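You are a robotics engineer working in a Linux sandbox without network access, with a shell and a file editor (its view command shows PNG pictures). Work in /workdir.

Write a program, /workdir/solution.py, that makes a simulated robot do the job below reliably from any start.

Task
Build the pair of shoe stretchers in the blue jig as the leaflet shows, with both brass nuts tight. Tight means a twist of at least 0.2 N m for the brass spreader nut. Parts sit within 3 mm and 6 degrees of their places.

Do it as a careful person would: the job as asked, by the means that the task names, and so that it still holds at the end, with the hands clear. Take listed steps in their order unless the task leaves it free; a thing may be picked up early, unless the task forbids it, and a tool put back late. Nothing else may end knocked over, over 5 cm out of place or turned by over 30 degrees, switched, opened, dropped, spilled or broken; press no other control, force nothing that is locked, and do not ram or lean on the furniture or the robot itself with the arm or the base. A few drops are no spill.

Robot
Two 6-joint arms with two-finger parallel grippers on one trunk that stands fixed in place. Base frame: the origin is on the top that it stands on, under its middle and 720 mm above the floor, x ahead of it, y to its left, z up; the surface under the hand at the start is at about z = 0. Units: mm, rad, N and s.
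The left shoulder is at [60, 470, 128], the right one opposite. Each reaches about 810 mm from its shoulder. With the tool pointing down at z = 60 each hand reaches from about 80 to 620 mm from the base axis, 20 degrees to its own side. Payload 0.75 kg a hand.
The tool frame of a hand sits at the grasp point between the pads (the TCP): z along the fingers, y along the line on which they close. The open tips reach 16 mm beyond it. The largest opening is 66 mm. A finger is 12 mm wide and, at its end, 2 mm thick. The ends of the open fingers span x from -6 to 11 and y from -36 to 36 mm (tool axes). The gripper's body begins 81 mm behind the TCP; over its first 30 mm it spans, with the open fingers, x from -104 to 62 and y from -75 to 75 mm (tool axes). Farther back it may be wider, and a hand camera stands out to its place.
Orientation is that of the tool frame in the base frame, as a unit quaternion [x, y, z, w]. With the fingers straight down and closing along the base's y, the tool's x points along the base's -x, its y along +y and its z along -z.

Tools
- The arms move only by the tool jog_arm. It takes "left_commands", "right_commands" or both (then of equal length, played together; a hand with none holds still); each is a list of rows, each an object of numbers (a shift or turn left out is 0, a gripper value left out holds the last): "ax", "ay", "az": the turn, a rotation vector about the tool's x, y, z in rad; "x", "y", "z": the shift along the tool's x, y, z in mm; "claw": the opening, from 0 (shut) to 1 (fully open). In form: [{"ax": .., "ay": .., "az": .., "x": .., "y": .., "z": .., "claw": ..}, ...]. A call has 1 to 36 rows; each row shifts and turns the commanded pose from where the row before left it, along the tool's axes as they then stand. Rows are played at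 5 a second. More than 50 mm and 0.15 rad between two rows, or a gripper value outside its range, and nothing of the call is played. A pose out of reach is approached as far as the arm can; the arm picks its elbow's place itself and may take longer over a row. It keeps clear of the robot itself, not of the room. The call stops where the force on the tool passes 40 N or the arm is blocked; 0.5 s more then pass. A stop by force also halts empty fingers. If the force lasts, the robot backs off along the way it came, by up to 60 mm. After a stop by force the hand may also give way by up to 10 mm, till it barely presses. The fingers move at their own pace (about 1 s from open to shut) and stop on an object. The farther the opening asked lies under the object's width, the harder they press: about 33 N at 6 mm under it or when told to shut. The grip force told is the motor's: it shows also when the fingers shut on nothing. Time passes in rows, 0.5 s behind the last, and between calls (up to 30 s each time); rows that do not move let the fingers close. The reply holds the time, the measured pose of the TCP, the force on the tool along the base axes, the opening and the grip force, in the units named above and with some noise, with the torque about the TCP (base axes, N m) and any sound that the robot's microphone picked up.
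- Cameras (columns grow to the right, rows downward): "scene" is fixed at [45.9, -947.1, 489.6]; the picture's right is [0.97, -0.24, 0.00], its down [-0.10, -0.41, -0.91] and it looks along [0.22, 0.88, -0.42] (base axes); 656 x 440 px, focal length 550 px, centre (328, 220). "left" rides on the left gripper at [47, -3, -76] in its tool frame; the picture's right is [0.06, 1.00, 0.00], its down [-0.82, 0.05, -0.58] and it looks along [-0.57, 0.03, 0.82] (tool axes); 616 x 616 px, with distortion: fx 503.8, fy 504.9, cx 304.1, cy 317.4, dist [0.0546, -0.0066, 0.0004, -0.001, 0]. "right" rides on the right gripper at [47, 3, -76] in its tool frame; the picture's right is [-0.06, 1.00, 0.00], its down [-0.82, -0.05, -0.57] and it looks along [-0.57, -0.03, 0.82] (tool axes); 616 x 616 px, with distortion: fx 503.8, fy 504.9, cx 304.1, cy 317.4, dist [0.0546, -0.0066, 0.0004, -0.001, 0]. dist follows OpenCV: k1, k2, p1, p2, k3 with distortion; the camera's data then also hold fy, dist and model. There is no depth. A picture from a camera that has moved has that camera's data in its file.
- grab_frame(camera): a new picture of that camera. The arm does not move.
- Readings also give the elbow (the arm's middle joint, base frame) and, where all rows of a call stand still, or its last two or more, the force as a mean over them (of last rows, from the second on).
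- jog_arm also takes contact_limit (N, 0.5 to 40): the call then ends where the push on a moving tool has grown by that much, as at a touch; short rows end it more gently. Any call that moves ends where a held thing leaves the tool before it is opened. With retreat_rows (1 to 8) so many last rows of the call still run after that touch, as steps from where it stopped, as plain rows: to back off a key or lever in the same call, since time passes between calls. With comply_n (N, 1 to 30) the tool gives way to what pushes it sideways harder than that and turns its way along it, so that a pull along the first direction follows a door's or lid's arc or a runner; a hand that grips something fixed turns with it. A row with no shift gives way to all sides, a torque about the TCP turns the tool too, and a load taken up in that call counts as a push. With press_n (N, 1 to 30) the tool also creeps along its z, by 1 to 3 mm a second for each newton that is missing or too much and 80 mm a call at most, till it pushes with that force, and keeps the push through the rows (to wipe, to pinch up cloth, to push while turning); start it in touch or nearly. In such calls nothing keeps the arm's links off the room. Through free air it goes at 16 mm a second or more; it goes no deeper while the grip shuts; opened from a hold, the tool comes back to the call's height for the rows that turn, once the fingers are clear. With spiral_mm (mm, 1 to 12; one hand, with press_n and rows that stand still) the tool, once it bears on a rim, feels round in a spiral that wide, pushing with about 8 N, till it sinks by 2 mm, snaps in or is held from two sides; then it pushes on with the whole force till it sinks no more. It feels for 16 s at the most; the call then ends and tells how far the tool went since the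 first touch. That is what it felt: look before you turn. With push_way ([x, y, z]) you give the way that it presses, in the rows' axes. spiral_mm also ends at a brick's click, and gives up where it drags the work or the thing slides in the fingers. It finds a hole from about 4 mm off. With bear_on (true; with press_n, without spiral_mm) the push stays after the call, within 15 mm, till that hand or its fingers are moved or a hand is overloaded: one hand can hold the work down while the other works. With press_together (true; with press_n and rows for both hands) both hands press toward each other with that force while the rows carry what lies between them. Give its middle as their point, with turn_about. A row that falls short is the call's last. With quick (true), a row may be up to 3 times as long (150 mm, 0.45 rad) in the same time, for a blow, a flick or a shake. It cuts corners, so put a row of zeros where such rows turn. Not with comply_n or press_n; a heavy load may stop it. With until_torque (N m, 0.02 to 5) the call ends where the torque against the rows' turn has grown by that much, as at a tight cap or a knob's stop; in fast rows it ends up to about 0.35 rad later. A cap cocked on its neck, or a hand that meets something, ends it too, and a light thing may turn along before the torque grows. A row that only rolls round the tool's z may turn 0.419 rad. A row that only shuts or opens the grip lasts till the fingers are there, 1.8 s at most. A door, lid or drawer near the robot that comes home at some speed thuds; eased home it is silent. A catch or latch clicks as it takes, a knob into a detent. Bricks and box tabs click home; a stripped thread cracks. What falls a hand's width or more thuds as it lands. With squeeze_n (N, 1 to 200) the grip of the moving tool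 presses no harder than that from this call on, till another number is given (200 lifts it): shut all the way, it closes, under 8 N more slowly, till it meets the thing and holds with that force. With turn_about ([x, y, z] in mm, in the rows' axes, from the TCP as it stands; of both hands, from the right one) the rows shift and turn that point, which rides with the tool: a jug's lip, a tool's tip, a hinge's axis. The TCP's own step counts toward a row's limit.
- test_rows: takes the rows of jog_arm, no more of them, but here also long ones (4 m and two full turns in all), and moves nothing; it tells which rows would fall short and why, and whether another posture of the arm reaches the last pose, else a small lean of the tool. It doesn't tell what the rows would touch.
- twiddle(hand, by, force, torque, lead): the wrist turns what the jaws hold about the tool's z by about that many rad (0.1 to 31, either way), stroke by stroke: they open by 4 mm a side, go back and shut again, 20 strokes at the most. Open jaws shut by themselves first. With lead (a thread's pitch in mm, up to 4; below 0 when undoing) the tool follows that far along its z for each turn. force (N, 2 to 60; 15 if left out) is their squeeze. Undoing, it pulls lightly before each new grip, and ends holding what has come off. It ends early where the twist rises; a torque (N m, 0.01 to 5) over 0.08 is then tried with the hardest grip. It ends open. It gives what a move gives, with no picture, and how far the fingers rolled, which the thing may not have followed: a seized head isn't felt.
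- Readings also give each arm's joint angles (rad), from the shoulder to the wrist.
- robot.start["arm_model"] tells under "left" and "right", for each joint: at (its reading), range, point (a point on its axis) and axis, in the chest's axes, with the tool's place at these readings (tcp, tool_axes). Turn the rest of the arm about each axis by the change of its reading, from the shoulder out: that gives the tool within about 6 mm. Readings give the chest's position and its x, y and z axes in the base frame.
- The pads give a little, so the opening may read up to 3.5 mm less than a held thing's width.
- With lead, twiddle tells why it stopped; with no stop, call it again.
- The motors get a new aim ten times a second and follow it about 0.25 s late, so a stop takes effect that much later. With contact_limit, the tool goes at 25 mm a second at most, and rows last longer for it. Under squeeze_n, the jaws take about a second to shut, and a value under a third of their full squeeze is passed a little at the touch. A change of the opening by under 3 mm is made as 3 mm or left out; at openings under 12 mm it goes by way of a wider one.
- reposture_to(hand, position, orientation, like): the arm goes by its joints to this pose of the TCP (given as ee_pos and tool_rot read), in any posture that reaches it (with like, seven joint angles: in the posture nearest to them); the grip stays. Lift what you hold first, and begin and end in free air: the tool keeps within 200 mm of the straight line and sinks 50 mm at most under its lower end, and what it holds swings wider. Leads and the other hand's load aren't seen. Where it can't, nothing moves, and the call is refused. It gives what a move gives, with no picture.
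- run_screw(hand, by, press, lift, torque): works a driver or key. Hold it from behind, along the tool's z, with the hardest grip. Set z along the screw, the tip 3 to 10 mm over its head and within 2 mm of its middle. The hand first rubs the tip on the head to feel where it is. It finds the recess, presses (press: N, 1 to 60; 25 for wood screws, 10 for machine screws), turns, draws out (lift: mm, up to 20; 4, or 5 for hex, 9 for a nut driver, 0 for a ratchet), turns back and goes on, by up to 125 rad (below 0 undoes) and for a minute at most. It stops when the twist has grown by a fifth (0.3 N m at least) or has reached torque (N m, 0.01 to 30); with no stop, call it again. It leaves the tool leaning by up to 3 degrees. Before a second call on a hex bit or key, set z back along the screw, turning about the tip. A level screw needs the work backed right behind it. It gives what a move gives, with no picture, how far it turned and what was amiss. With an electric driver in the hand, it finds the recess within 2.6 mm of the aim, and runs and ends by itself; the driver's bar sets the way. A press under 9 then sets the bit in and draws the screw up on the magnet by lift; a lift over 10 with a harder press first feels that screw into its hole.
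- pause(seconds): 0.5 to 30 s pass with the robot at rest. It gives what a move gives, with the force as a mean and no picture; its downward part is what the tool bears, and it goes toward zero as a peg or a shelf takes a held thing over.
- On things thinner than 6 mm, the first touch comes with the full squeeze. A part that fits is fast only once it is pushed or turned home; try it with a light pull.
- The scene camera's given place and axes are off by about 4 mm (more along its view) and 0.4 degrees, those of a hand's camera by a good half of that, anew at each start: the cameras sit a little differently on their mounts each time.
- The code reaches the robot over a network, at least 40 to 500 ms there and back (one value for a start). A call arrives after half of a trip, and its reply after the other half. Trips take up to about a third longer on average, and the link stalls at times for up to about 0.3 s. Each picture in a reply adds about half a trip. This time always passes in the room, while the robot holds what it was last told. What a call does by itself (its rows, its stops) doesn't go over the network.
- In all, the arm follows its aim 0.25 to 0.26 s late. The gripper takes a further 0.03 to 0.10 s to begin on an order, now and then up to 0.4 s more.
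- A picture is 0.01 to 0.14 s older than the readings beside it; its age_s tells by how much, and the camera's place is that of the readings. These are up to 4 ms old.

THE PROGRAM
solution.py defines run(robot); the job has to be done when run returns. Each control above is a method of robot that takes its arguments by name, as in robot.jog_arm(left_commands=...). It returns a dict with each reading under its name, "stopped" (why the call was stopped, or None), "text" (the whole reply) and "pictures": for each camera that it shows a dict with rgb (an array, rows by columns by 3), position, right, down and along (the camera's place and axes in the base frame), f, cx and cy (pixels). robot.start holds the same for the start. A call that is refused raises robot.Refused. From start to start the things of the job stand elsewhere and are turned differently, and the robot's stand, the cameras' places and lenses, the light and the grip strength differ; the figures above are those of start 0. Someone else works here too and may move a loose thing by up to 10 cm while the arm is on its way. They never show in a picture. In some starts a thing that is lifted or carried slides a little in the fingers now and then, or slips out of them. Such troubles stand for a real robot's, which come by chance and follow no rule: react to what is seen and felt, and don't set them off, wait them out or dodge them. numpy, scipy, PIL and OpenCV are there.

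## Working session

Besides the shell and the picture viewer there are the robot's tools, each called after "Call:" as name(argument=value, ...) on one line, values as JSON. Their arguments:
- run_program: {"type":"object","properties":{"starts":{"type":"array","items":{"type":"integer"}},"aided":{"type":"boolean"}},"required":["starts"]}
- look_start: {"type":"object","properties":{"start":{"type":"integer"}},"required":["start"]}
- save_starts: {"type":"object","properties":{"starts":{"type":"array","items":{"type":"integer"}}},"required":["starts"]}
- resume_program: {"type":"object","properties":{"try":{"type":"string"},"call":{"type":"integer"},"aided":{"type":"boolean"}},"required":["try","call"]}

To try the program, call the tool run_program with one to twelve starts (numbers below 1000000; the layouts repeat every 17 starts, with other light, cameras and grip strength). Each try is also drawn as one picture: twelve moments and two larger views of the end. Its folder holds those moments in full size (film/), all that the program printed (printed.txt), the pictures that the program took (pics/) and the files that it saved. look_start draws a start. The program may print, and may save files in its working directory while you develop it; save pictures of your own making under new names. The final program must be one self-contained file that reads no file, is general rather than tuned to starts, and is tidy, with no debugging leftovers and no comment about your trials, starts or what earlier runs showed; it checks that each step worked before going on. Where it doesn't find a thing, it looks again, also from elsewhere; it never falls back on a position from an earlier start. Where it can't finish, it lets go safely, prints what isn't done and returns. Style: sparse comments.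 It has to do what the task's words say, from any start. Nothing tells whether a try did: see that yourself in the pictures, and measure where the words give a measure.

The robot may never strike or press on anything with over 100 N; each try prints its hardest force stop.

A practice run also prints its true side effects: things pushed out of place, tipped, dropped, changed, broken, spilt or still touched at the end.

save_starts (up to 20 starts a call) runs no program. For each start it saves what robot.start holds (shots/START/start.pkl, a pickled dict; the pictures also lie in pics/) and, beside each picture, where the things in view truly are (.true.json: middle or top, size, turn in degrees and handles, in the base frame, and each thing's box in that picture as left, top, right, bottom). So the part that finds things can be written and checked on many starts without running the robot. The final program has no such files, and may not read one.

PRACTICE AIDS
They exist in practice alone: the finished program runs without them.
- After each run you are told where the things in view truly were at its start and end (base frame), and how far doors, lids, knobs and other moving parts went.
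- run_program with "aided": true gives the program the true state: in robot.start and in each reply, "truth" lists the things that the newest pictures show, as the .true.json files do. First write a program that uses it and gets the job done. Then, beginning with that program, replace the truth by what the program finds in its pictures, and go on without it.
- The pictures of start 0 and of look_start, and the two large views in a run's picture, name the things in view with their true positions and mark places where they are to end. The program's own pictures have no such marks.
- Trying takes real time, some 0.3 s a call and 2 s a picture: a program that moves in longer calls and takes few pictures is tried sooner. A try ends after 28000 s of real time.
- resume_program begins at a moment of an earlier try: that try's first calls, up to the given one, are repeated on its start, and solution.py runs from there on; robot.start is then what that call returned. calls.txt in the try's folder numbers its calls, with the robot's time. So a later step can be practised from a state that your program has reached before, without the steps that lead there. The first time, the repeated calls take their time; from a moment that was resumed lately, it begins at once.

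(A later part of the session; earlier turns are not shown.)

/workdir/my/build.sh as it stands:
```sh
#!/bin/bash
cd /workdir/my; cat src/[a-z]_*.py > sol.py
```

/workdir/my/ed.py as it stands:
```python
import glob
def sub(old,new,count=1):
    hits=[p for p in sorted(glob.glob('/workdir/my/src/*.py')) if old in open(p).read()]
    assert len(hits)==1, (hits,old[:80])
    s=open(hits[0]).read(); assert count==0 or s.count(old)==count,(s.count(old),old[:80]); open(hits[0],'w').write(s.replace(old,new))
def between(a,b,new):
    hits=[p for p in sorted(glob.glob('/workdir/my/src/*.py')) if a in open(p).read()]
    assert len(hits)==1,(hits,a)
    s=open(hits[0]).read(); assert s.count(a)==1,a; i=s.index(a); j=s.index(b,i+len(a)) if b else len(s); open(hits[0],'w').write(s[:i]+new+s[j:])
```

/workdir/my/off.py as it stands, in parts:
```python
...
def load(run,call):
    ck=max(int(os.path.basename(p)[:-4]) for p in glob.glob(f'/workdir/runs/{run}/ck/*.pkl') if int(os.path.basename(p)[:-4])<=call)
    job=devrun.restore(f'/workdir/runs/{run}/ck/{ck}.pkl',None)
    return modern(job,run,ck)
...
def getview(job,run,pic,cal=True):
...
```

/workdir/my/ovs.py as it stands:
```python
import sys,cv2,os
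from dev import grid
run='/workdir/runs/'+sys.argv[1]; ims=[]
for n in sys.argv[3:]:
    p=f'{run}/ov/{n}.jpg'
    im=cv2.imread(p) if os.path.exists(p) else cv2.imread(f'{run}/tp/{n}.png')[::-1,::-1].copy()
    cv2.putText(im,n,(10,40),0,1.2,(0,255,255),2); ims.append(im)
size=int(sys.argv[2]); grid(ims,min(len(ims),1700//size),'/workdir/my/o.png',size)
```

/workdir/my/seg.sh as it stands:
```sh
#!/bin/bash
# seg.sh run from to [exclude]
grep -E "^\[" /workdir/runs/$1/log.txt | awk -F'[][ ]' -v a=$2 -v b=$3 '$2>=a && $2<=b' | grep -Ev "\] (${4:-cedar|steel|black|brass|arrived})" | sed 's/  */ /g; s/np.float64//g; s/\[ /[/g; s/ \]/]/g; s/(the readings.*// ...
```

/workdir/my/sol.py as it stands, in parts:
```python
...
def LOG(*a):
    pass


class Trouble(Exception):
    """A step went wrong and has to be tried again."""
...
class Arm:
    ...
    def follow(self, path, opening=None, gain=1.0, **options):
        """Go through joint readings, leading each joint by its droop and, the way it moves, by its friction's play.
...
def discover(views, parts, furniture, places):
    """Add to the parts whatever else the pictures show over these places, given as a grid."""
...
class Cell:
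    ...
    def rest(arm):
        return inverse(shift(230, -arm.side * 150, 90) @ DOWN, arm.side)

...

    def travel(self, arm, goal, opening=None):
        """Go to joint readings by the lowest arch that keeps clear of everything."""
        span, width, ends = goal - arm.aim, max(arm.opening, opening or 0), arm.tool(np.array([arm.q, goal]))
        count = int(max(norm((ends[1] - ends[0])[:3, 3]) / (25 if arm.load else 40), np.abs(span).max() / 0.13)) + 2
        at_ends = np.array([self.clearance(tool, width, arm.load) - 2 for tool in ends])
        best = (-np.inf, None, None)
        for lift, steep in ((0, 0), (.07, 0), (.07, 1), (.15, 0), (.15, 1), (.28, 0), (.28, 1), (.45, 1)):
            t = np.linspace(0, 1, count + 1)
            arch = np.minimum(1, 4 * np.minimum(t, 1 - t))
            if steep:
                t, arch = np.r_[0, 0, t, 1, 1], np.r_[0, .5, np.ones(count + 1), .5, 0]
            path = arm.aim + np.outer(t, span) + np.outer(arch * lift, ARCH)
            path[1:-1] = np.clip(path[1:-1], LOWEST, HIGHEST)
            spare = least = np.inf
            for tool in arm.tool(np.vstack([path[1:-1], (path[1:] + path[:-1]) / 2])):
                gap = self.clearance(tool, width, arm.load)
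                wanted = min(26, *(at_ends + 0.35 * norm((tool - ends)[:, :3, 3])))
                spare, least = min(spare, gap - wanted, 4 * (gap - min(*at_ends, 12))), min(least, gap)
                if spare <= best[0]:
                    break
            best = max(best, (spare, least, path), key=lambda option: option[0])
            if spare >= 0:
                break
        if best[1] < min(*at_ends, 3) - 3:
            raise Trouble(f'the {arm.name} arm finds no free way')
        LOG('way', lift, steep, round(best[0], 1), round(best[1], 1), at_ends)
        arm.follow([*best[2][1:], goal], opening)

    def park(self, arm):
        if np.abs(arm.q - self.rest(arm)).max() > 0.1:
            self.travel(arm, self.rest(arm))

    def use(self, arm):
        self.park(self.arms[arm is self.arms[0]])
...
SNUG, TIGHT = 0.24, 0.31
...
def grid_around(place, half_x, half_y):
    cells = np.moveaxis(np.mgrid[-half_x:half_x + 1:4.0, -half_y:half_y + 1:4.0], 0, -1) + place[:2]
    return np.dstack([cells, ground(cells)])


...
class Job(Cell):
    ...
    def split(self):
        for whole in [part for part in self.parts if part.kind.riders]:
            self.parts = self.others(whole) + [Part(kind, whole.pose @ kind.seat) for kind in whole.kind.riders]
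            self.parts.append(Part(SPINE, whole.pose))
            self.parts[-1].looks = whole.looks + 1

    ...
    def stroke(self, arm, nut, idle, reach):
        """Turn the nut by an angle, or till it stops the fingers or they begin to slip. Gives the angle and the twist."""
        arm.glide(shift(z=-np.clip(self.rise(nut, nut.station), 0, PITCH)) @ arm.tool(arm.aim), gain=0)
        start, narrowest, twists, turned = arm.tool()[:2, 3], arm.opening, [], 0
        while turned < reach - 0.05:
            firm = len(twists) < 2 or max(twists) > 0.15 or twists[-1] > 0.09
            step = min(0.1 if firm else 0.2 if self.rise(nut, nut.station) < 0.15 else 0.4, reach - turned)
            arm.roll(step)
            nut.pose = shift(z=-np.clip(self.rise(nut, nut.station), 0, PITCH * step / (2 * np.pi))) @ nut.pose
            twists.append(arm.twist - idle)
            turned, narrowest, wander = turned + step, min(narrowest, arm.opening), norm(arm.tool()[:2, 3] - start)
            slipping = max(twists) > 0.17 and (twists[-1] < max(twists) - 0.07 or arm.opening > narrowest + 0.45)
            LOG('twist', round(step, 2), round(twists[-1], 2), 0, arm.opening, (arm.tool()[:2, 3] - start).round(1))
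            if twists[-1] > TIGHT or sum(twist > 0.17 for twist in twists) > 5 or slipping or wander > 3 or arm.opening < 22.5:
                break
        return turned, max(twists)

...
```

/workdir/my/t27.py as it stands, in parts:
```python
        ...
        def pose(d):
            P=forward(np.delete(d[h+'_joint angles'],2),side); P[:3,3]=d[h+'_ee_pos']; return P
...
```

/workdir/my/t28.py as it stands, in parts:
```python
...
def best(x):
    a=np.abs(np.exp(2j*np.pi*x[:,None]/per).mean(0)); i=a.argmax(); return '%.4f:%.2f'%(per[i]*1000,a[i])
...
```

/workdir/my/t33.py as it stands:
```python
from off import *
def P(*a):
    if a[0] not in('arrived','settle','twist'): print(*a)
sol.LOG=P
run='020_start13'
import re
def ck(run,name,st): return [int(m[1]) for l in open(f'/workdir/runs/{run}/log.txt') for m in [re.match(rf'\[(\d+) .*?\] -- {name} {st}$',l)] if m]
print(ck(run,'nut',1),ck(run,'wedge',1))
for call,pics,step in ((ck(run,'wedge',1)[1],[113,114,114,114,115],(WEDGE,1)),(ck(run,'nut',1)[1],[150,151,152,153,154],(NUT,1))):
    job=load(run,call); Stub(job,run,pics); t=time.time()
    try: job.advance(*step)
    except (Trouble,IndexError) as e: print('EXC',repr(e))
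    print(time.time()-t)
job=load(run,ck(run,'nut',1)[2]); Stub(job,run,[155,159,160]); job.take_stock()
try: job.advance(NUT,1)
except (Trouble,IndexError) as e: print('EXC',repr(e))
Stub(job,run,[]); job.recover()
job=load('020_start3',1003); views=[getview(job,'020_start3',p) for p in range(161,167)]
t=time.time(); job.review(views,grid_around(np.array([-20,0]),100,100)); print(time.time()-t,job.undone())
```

```bash
cd /workdir/my; (timeout 500 python3 t40.py 3 12 103 > o1.txt 2>&1 &  timeout 500 python3 t37.py 1 021_start19 021_start25 021_start33 > o2.txt 2>&1; wait); cat o1.txt | sed 's/  */ /g; s/\[ /[/g; s/ \]/]/g' | cut -c1-130 | grep -v "ok np [012] [0-4]s"; wc -l o1.txt o2.txt; grep -E '!!| S ' o2.txt; cat > t41.py <<'EOF'
from off import *
sol.LOG=lambda *a: print(*a)
job=load('021_start26',143); job.arms[0].load=None
allv=[getview(job,'021_start26',p) for p in (59,60,61,62,63,64)]
for views,place in ((allv[:3],np.array([82.,111,18])),(allv[3:],np.array([-61.,127,18]))):
    t=time.time(); parts=list(job.parts); discover(views,parts,job.furniture,grid_around(place,100,100)); print(time.time()-t,[(p.kind.name,p.place,p.pose[2,:3]) for p in parts[len(job.parts):]])
EOF
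python3 t41.py
```

```text
left [118. -175.] up [-0.3 -0.2 -0.9]: r33/15 TIP [-0.4 0.7 -0.6]>[0. 1. 0.] - r33/23 - r33/12 - l33/2 ok np 2 6s
left [133. 273.] up [0. 1. 0.]: l33/30 - l33/22 - l33/11 - l33/2 ok np 0 6s
left [-86. 299.] up [-0.3 -0.5 -0.8]: l33/14 TIP [-0.3 0.7 -0.6]>[-0. 1. 0.] - l33/23 - l33/11 - l33/2 ok np 2 5s
  36 o1.txt
  51 o2.txt
  87 total
19  54 spine 0.63   |   1   0   0 > 0.63 -0.3  0.5  -0   |  -4  -1  -3 > 0.64  1.9 -3.0   1!! |   3   0  -2 > 0.64  0.5 -3.1   2!! 0.5
19 131 wedge 0.89 S |   9  -1  -0 > 0.89 -0.0  0.0  -0   |   1  -1  15 > 0.89 -0.0  0.0  -0   |   0   0 -12 > 0.89 -0.0  0.0  -0   0.3
19 133 wedge 0.89 S |   2  -5   0 > 0.89  0.0 -0.0   0   |   8  -8 -42 > 0.89  0.0 -0.1   0   |   3  13 -17 > 0.89  0.0 -0.1   0   0.2
19 138 nut   0.74   |  -6   3  -0 > 0.74 -0.8  1.1   2   |  -3  -2   9 > 0.74 -0.1  0.3   3!! |  -2   1  -3 > 0.74 -0.9  1.4   2!! 0.3
19 142 nut   0.74   |   3  -2  -0 > 0.71 -1.5  2.6   1!! |   2   1 -20 > 0.75  0.3 -0.6   1   |   4  -3 -18 > 0.74  0.1 -0.2   0   0.3
19 165 nut   0.68   |  -5  -2   0 > 0.68  0.6 -1.2   3   |  -6   1 -37 > 0.70 -0.3  0.1   5!! |  -0   4  -4 > 0.69  0.6 -1.2   3!! 0.3
25  49 spine 0.65 S |  -3   1   0 > 0.65  0.0 -0.0   0   |   3  10   1 > 0.65  0.0 -0.0   0   |  -3  -1  -0 > 0.64 -0.0  0.0   0   0.6
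25 117 wedge 0.91 S |   3  -9  -0 > 0.91 -0.0  0.0  -0   |   0  -7   0 > 0.91 -0.0  0.0  -0   |  -0   4 -16 > 0.91 -0.0  0.0  -0   0.3
25 123 nut   0.70   |  -3   2  -0 > 0.71 -0.3  0.6   0   |  16  -3 -12 > 0.69 -4.9  6.4  15!! |   4  -0 -30 > 0.71  0.0 -0.1   0   0.3
33  76 left  0.89 S |  -7   3  -0 > 0.90 -0.1  0.1  -0   |   2   8 -39 > 0.56 -16.2 -2.2  15!! |   1  -5  10 > 0.90  0.0  0.0  -0   0.3
33  88 right 0.92 S |  -8   4   0 > 0.92  0.0 -0.0  -0   |   4  -2  14 > 0.92  0.0 -0.0  -0   |  -5   3  -8 > 0.92 -0.0  0.1   0   0.3
33 100 heel  0.96 S |  -3   3   0 > 0.96  0.0 -0.0   0   |   8  -0  17 > 0.96  0.0 -0.0  -0   |  -5  -1  -2 > 0.96  0.0 -0.0   0   0.5
33 101 heel  0.96 S |   6   3  -0 > 0.96  0.0 -0.0  -0   |   3   4  -2 > 0.96  0.0  0.0  -0   |  -1  -1 -29 > 0.96  0.0  0.0  -0   0.4
33 119 wedge 0.91   |  -6   5   0 > 0.87 -0.1  0.0  -3!! |  -4   5   2 > 0.91 -0.1  0.2  -0   |  -1   0  -3 > 0.91 -0.1  0.2  -0   0.3
33 135 nut   0.73   |  -3   5   0 > 0.73 -0.0 -0.1   1   |   4   2  -7 > 0.72  0.0 -0.1   0   |   0   4  36 > 0.72 -1.0  1.8   1!! 0.3
33 151 nut   0.71 S |   5  -1   0 > 0.71 -0.1  0.2   0   |  -2  -4  -3 > 0.70  0.0 -0.1   0   |   1   9   1 > 0.70 -0.1  0.1   0   0.3
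steel [ 82. 115.  18.] 0.8 0.72 spine
2.5010619163513184 [('spine', array([ 10.08, 128.1 ,  47.06]), array([ 0.04, -0.34,  0.94]))]
steel [-61. 127.  18.] 0.64 0.76 spine
2.3435182571411133 [('spine', array([ 10.24, 128.07,  46.75]), array([ 0.04, -0.36,  0.93]))]
```

```bash
cd /workdir/my; W=170 ./seg.sh 021_start22 212 250; echo ....; W=150 ./seg.sh 021_start22 790 850 "cedar|steel|black|brass|arrived|twist|settle"
```

```text
[212 p75 t424] load 0.9 [-0.1 -0.48 0.23 -1.21 -1.43 1.02] 32.3
[212 p75 t424] -- left toe half -1
[212 p75 t424] plan left toe half 20.4 235 [(0, 1, 0), (187, 1, 0), (187, 1, 494), (216, 1, 494), (216, 1, 84), (1, 1, 84)]
[212 p75 t424] way 0.15 0 0.6 20.7 [14.89 17.33]
[214 p76 t431] load 0.92 [-0.03 0.03 -0. -0.3 -0.18 0.06] 32.3
[215 p76 t433] settle 1 [2.07 0.98 0.18]
[216 p76 t436] settle 2 [-0.05 0.28 -0.17]
[217 p76 t437] put [0.03 -0.44 0.42]
[222 p77 t442] rests 0.93 ((1.7933024339137054), (0.038430530331210626))
[222 p77 t442] -- left toe half -1
[222 p77 t442] plan left toe half 12.5 176 [(0, 1, 493), (216, 1, 493), (216, 1, 83), (1, 1, 83)]
[222 p77 t442] way 0.45 1 -4.3 17.3 [13.68 14.45]
[224 p78 t447] confirm left toe half 0.91 0.4 0.3 0
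[226 p78 t451] settle 1 [0.33 0.62 1.21]
[227 p78 t453] at grip [[2.09 -1.23 1.28]]
[228 p78 t455] gripped 31.9 32.8
[230 p79 t456] load 0.86 [0.01 -0.46 -0.21 0.51 0.05 -0.19] 31.9
[230 p79 t456] -- left toe half -1
[230 p79 t456] plan left toe half 13.1 185 [(0, 1, 0), (216, 1, 0), (216, 1, 84), (1, 1, 84)]
[230 p79 t456] TROUBLE the right arm finds no free way
[235 p80 t463] load 0.87 [0.05 -0.07 0.03 0.26 0.03 -0.1] 31.9
[235 p80 t463] -- left toe half -1
[235 p80 t463] plan left toe half 13.2 183 [(0, 1, 0), (252, 1, 0), (252, 1, 83), (1, 1, 83)]
[235 p80 t463] TROUBLE the right arm finds no free way
[238 p81 t468] load 0.87 [0.07 -0.14 0.03 0.56 -0.11 -0.2] 31.9
[238 p81 t468] -- left toe half -1
[238 p81 t468] plan left toe half 14.0 241 [(0, 1, 0), (198, 1, 0), (198, 1, 84), (1, 1, 84)]
[238 p81 t468] way 0 0 4.0 30.0 [28. 28.]
[240 p82 t477] load 0.87 [0.17 -0.14 0.08 0.81 -0.4 -0.23] 31.9
[241 p82 t479] settle 1 [0.6 -1.94 0.21]
[242 p82 t481] settle 2 [0.24 -0.93 0.31]
[243 p82 t483] put [0.66 -0.47 0.81]
[248 p83 t488] rests 0.93 ((1.8126466562493788), (0.0026749710993496153))
[248 p83 t488] way 0.07 0 4.0 30.0 [20.12 28.]
[250 p84 t491] way 0 0 4.0 30.0 [28. 28.]
....
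[807 p157 t1357] spine 0.66 [-0.03 0.14 0.01 -0.01 -0.01 0.01] [-0.11 0.16 0.]
[807 p157 t1357] nut 0.5 4.7 [-0.69 -0.84 0.]
[807 p157 t1357] TROUBLE the nut is not where it should be
[809 p157 t1360] way 0 0 4.0 30.0 [28. 28.]
[811 p158 t1361] way 0 0 4.0 30.0 [28. 28.]
[813 p159 t1366] way 0 0 4.0 30.0 [28. 28.]
[815 p160 t1370] trace 1 5 0.82 0.42 [-0.08 0.2 -0.34 -0.83 0.39 0.18]
[815 p160 t1370] trace -1 5 0.73 0.78 [0.09 -0.88 -0.07 -0.01 -0.07 -0.72]
[815 p160 t1370] review left toe half 1 [75.39 81.29 42.5] 0.95 0.45 [0.22 -0.32 -0.19 0.6 -0.12 -0.81]
[815 p160 t1370] review left toe half -1 [75.57 -29.48 42.5] 0.94 0.66 [-0.89 0.55 -0.29 0.39 -0.34 -0.2]
[815 p160 t1370] review right toe half 1 [74.96 28.29 42.5] 0.91 0.58 [0.09 -0.26 0.01 0.12 0.22 0.2]
[815 p160 t1370] review right toe half -1 [75. -82.47 42.5] 0.93 0.68 [0.14 -0.42 -0.39 -0.41 -0.16 0.14]
[815 p160 t1370] review nut 1 [52.57 54.98 73.46] 0.88 0.32 [-0.05 -0.73 0.48 0.31 0.08 0.04]
[815 p160 t1370] review nut -1 [52.69 -55.73 78.02] 0.81 0.87 [-0.47 0.12 0.85 -0.33 0.16 -0.07]
[815 p160 t1370] -- nut -1
[815 p160 t1370] way 0 0 4.0 30.0 [28. 28.]
[819 p161 t1379] spine 0.82 [-0.02 0.04 0.01 -0. -0.05 0.03] [-0.11 0.16 0.]
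[819 p161 t1379] nut 0.71 5.6 [-0.6 -0.1 0.]
[824 p161 t1387] round nut [0.81 -0.61 2.08]
[825 p161 t1388] straddle [-0.08 -0.2 -0.6] 9.97743274373795 25.1
[848 p162 t1410] spine 0.81 [-0.25 -0.12 0. -0. -0.01 0.] [-0.11 0.16 0.]
[848 p162 t1410] nut 0.74 4.7 [-0.6 -0.14 0.]
```

```bash
cd /workdir/my; cat strokes.py; grep -h "\] NUT" ../runs/021_start*/log.txt | sed 's/np.float64//g' | python3 -c "
import sys,re
for l in sys.stdin:
    print(re.sub(r'(\d\.\d\d)\d+',r'\1',l.split('] [')[0])[:100])"
```

```text
import sys,re,numpy as np
for run in sys.argv[1:]:
    cur=None; print('==',run)
    def done():
        global cur
        if cur:
            p=np.array(cur['p']).reshape(-1,2); tw=cur['t']
            print(' ',cur['n'],'miss',cur['m'],'tips %.1f w %s'%(cur['h'],cur['w']),'wander %.1f'%(np.hypot(*p.T).max() if len(p) else 0), 'n',len(p), ' '.join(f'{a}:{b}/{c}' for a,b,c in tw if a<0.2 and a!=0 or b>0.21)[:150])
        cur=None
    for l in open(f'/workdir/runs/{run}/log.txt'):
        m=re.match(r'\[(\d+) .*?\] straddle \[(.*?)\] (\S+) (\S+)',l)
        if m: done(); cur=dict(n=m[1],m=np.array(m[2].split(),float).round(1),h=float(m[3]),w=m[4],p=[],t=[])
        m=re.match(r'\[(\d+) .*?\] twist (\S+) (\S+) (\S+) (\S+) \[(.*?)\]',l)
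        if m and cur: cur['p'].append(np.array(m[6].split(),float)); cur['t'].append((float(m[2]),float(m[3]),m[5]))
        if 'NUT' in l or 'TROUBLE' in l: done(); print(l.strip()[:90])
[819 p159 t1239] NUT 12 0.0 [(0.31), (0.24)
[1077 p175 t1534] NUT 7 0.0 [(0.31), (0.37)
[748 p147 t1278] NUT 8 0.0 [(0.35), (0.31)
[1042 p169 t1609] NUT 8 0.29 [(0.32), (0.32)
[664 p135 t1033] NUT 8 0.0 [(0.31), (0.38)
[939 p153 t1335] NUT 8 0.0 [(0.41), (0.25)
[725 p135 t1131] NUT 13 0.0 [(0.30), (0.33)
[1002 p152 t1466] NUT 8 0.0 [(0.33), (0.32)
[684 p145 t1363] NUT 7 0.0 [(0.32), (0.35)
[952 p161 t1764] NUT 7 0.0 [(0.35), (0.32)
[690 p145 t1272] NUT 7 0.0 [(0.35), (0.36)
[1016 p164 t1719] NUT 10 0.0 [(0.35), (0.24)
```

```bash
cd /workdir/my; python3 strokes.py 021_start19 021_start30 | cut -c1-190; W=200 ./seg.sh 021_start22 760 807 "cedar|steel|black|brass|arrived|twist" | tail -14; python3 ovs.py 021_start22 400 155 156 157
```

```text
== 021_start19
[245 p83 t468] TROUBLE the right arm was stopped on its way
[322 p100 t602] TROUBLE the right arm was stopped on its way
  521 miss [-0.6  0.9 -0.1] tips 10.5 w 24.3 wander 1.6 n 16 0.1:0.03/24.0 0.1:0.03/24.0 0.1:0.01/24.0
  549 miss [ 0.4 -0.8  2.2] tips 11.9 w 24.3 wander 1.8 n 16 0.1:0.01/24.3 0.1:0.01/24.3 0.1:0.05/24.0
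  580 miss [-0.1  0.  -0.2] tips 8.6 w 25.0 wander 0.8 n 16 0.1:0.02/25.0 0.1:0.02/25.0 0.1:0.02/25.0
  608 miss [ 0.1  0.6 -0.6] tips 7.4 w 25.0 wander 0.4 n 16 0.1:0.03/25.0 0.1:0.06/25.0 0.1:0.06/25.0
  636 miss [ 0.1  0.2 -0.6] tips 6.5 w 24.0 wander 0.6 n 16 0.1:0.05/24.0 0.1:0.02/24.0 0.1:0.03/24.0
  672 miss [ 0.  -0.3  0.5] tips 6.7 w 24.3 wander 1.4 n 16 0.1:0.01/24.3 0.1:0.04/24.3 0.1:0.01/24.0
  701 miss [-0.1  0.1  2.4] tips 7.7 w 25.0 wander 0.4 n 25 0.1:0.01/25.0 0.1:0.05/25.0 0.1:0.15/25.0 0.1:0.19/25.0 0.1:0.25/25.0 0.1:0.31/25.0
  739 miss [-0.  -0.2  1.4] tips 6.4 w 25.0 wander 0.8 n 2 0.1:0.23/25.0 0.1:0.1/24.6
  753 miss [ 0.1 -0.4 -0.7] tips 4.3 w 25.0 wander 0.6 n 3 0.1:0.19/25.0 0.1:0.14/25.0 0.1:0.01/24.3
  768 miss [ 0.  -1.   1.5] tips 6.5 w 25.0 wander 0.4 n 3 0.1:0.21/25.0 0.1:0.16/25.0 0.1:0.03/24.3
  785 miss [-0.2 -0.8  1.8] tips 6.8 w 25.0 wander 1.1 n 2 0.1:0.21/25.0 0.1:0.1/25.0
  799 miss [ 0.  -0.  -0.9] tips 4.1 w 25.0 wander 1.2 n 2 0.1:0.23/25.0 0.1:0.15/25.0
  813 miss [ 0.1 -0.9  1.1] tips 6.1 w 25.0 wander 0.3 n 2 0.1:0.25/25.0 0.1:0.16/25.0
[819 p159 t1239] NUT 12 0.0 [np.float64(0.3147871826416327), np.float64(0.2477024942964213
  861 miss [-0.3 -0.4 -0.8] tips 9.8 w 25.0 wander 1.1 n 16 0.1:0.04/25.0 0.1:0.04/25.0 0.1:0.06/25.0
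  890 miss [0.6 0.3 1.5] tips 11.3 w 25.0 wander 0.4 n 16 0.1:0.06/25.0 0.1:0.05/25.0 0.1:0.05/25.0
  919 miss [ 0.2 -0.1  0.3] tips 9.1 w 24.0 wander 0.5 n 16 0.1:0.06/24.0 0.1:0.03/24.0 0.1:0.03/24.0
  948 miss [0.8 0.2 1.4] tips 9.3 w 24.3 wander 1.0 n 16 0.1:0.05/24.3 0.1:0.03/24.3 0.1:0.03/24.0
  976 miss [-0.2 -0.4 -1.3] tips 5.8 w 25.0 wander 1.3 n 16 0.1:0.05/25.0 0.1:0.09/25.0 0.1:0.05/25.0
  1004 miss [-0.6 -0.9  0.9] tips 7.1 w 25.0 wander 2.4 n 16 0.1:0.03/25.0 0.1:0.02/25.0 0.1:0.01/25.0
  1033 miss [ 0.4 -0.7  2. ] tips 7.4 w 24.0 wander 0.3 n 26 0.1:0.02/24.0 0.1:0.07/24.0 0.1:0.14/24.0 0.1:0.2/24.0 0.1:0.18/24.0 0.1:0.22/24.0 0.1:0.32/24.0
  1071 miss [ 0.1 -1.  -0.6] tips 4.4 w 24.0 wander 0.7 n 2 0.1:0.29/24.0 0.1:0.38/24.0
[1077 p175 t1534] NUT 7 0.0 [np.float64(0.3162909169176797), np.float64(0.3785716211653779
== 021_start30
  409 miss [0.6 1.1 0.4] tips 11.0 w 24.7 wander 1.3 n 16 0.1:0.03/24.7 0.1:0.04/24.7 0.1:0.04/23.9
  437 miss [ 0.1  1.2 -0.9] tips 8.8 w 24.7 wander 1.8 n 16 0.1:0.03/24.7 0.1:0.03/24.7 0.1:0.05/24.3
  465 miss [-0.1  1.9  1.6] tips 10.5 w 25.1 wander 3.1 n 7 0.1:-0.02/25.1 0.1:-0.01/25.1
  485 miss [ 0.2  0.8 -0.3] tips 8.2 w 23.9 wander 1.6 n 16 0.1:-0.0/23.9 0.1:0.03/23.9 0.1:0.0/23.9
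  514 miss [ 0.1  1.3 -2.1] tips 5.5 w 24.7 wander 1.6 n 16 0.1:0.03/24.7 0.1:0.07/24.7 0.1:-0.01/23.9
  542 miss [0.5 0.7 1.1] tips 7.9 w 25.1 wander 1.5 n 16 0.1:0.04/25.1 0.1:0.04/25.1 0.1:0.03/24.7
  573 miss [0.6 0.6 0.1] tips 6.0 w 25.1 wander 2.1 n 18 0.1:0.04/25.1 0.1:0.05/25.1 0.1:0.07/25.1
  604 miss [0.3 0.8 0.1] tips 5.1 w 24.7 wander 1.2 n 19 0.1:0.02/23.9 0.1:0.02/23.9 0.1:0.17/23.9 0.1:0.18/23.9 0.1:0.25/23.9 0.1:0.31/24.3 0.1:0.27/24.7
  640 miss [-0.2  0.9 -2.3] tips 2.7 w 25.1 wander 1.1 n 2 0.1:0.17/25.1 0.1:0.06/25.1
  657 miss [0.4 0.6 0.1] tips 5.1 w 25.1 wander 0.7 n 3 0.1:0.18/25.1 0.1:0.13/25.1 0.1:0.03/24.7
  672 miss [0.3 0.3 1.2] tips 6.2 w 25.1 wander 0.4 n 2 0.1:0.2/25.1 0.1:0.08/25.1
  686 miss [0.7 0.2 2.4] tips 7.4 w 25.1 wander 0.5 n 2 0.1:0.19/25.1 0.1:0.07/25.1
  701 miss [ 0.2  0.9 -0.5] tips 4.5 w 25.1 wander 0.9 n 2 0.1:0.18/25.1 0.1:0.11/25.1
  716 miss [0.4 1.4 1. ] tips 6.0 w 25.1 wander 1.8 n 5 0.1:0.16/25.1 0.1:0.1/25.1 0.1:0.07/24.7 0.1:0.04/24.3 0.1:0.33/24.3
[725 p135 t1131] NUT 13 0.0 [np.float64(0.3098997789805006), np.float64(0.3307341990662185
  759 miss [ 0.5  0.  -0.7] tips 9.9 w 24.7 wander 2.0 n 16 0.1:0.04/23.9 0.1:0.07/23.9 0.1:0.04/23.9
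  792 miss [ 0.1 -0.1  2.3] tips 12.0 w 24.7 wander 0.8 n 16 0.1:0.01/24.7 0.1:-0.0/24.7 0.1:0.0/23.9
  822 miss [ 0.2 -0.4  2.1] tips 11.0 w 25.1 wander 0.5 n 16 0.1:0.03/25.1 0.1:0.01/25.1 0.1:0.02/25.1
  853 miss [-0.1  0.  -0. ] tips 7.9 w 25.1 wander 0.2 n 16 0.1:0.04/25.1 0.1:-0.0/25.1 0.1:0.02/25.1
  880 miss [0.2 0.1 2. ] tips 9.1 w 23.9 wander 0.9 n 16 0.1:-0.03/23.9 0.1:0.02/23.9 0.1:0.03/23.9
  907 miss [ 0.1 -0.4  0.3] tips 6.5 w 24.7 wander 0.4 n 16 0.1:0.03/24.7 0.1:0.03/24.7 0.1:0.03/24.3
  936 miss [-1.2 -1.  -1.8] tips 3.6 w 25.1 wander 2.8 n 25 0.1:0.05/25.1 0.1:0.08/25.1 0.1:0.15/25.1 0.1:0.15/25.1 0.1:0.23/25.1 0.1:0.16/25.5
  974 miss [ 0.1 -0.   0.5] tips 5.5 w 25.1 wander 0.4 n 4 0.1:0.07/25.1 0.1:-0.04/24.3 0.2:0.25/23.9 0.1:0.34/23.9
  994 miss [0.4 0.2 2. ] tips 7.0 w 25.1 wander 2.5 n 4 0.1:0.14/25.1 0.1:0.05/25.1 0.1:0.33/24.3
[1002 p152 t1466] NUT 8 0.0 [np.float64(0.33919996518281703), np.float64(0.328263754855549
[770 p154 t1316] miss [0.12 -0.42 -0.6] slack [0.2 0.1 0.07]
[771 p154 t1318] down [0.03 0.3 7.37]
[776 p155 t1323] SET nut -1 0.74 0.74 [-0.1 0.49 0.] [-0.15 -0.02 2.1 0.56 -0.14 0.]
[776 p155 t1323] spine 0.72 [-0.27 0.08 -0. -0.01 0.01 0.01] [-0.11 0.16 0.]
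[776 p155 t1323] -- nut -1
[776 p155 t1323] way 0 0 4.0 30.0 [28. 28.]
[780 p156 t1329] spine 0.8 [0.35 0.61 0.01 -0.01 -0.03 -0.6] [-0.11 0.16 0.]
[780 p156 t1329] nut 0.73 5.6 [-0.88 -0.32 -0.]
[782 p156 t1332] settle 1 [1.03 -0.33 1.25]
[783 p156 t1334] round nut [0.82 -1. 2.44]
[784 p156 t1335] straddle [0.33 -0.59 2.37] 12.969826062504453 24.6
[807 p157 t1357] spine 0.66 [-0.03 0.14 0.01 -0.01 -0.01 0.01] [-0.11 0.16 0.]
[807 p157 t1357] nut 0.5 4.7 [-0.69 -0.84 0.]
[807 p157 t1357] TROUBLE the nut is not where it should be
```

```bash
cd /workdir/my; cat > e13.py <<'EOF'
from ed import *
sub("slipping = max(twists) > 0.17 and (twists[-1] < max(twists) - 0.07 or arm.opening > narrowest + 0.45)",
    "slipping = max(twists) > 0.17 and arm.opening > narrowest + 0.45 or SNUG < max(twists) > twists[-1] + 0.07")
sub('''    def travel(self, arm, goal, opening=None):
        """Go to joint readings by the lowest arch that keeps clear of everything."""''','''    def travel(self, arm, goal, opening=None, direct=False):
        """Go to joint readings by the lowest arch that keeps clear of everything, or else by way of the rest pose."""''')
sub('''        if best[1] < min(*at_ends, 3) - 3:
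            raise Trouble(f'the {arm.name} arm finds no free way')
        LOG('way', lift, steep, round(best[0], 1), round(best[1], 1), at_ends)
        arm.follow([*best[2][1:], goal], opening)
''','''        LOG('way', lift, steep, round(best[0], 1), round(best[1], 1), at_ends)
        if best[1] >= min(*at_ends, 3) - 3:
            return arm.follow([*best[2][1:], goal], opening)
        if direct:
            raise Trouble(f'the {arm.name} arm finds no free way')
        for stop in (self.rest(arm), goal):
            self.travel(arm, stop, opening, direct=True)
''')
sub("self.travel(arm, self.rest(arm))","self.travel(arm, self.rest(arm), direct=True)")
EOF
python3 e13.py; ./build.sh; python3 t33.py 2>&1 | tail -5; python3 -m pyflakes sol.py 2>&1 | head; cat ../solution.py; rm -rf src_022; cp -r src src_022
```

```text
review heel block -1 [-94.76 -55.4   46.91] 0.96 0.7 [-0.06  0.35 -0.47  0.05  0.31 -0.41]
review nut 1 [52.66 57.27 73.61] 0.88 0.47 [ 0.02 -1.47 -0.06 -0.23  0.14 -0.07]
review nut -1 [ 52.85 -54.99  78.9 ] 0.5 0.79 [ 0.01 -0.55 -0.61 -0.27 -0.22 -0.13]
instead 0.9 ('nut', array([ 52.86, -55.63,  73.35]))
2.2710840702056885 [(<sol.Kind object at 0x7f16292ad6d0>, -1)]
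python3.13: No module named pyflakes
import sys; sys.path.insert(0,'/workdir/my'); import devrun
def run(robot): devrun.run(robot,t=2700,trouble=12)
```

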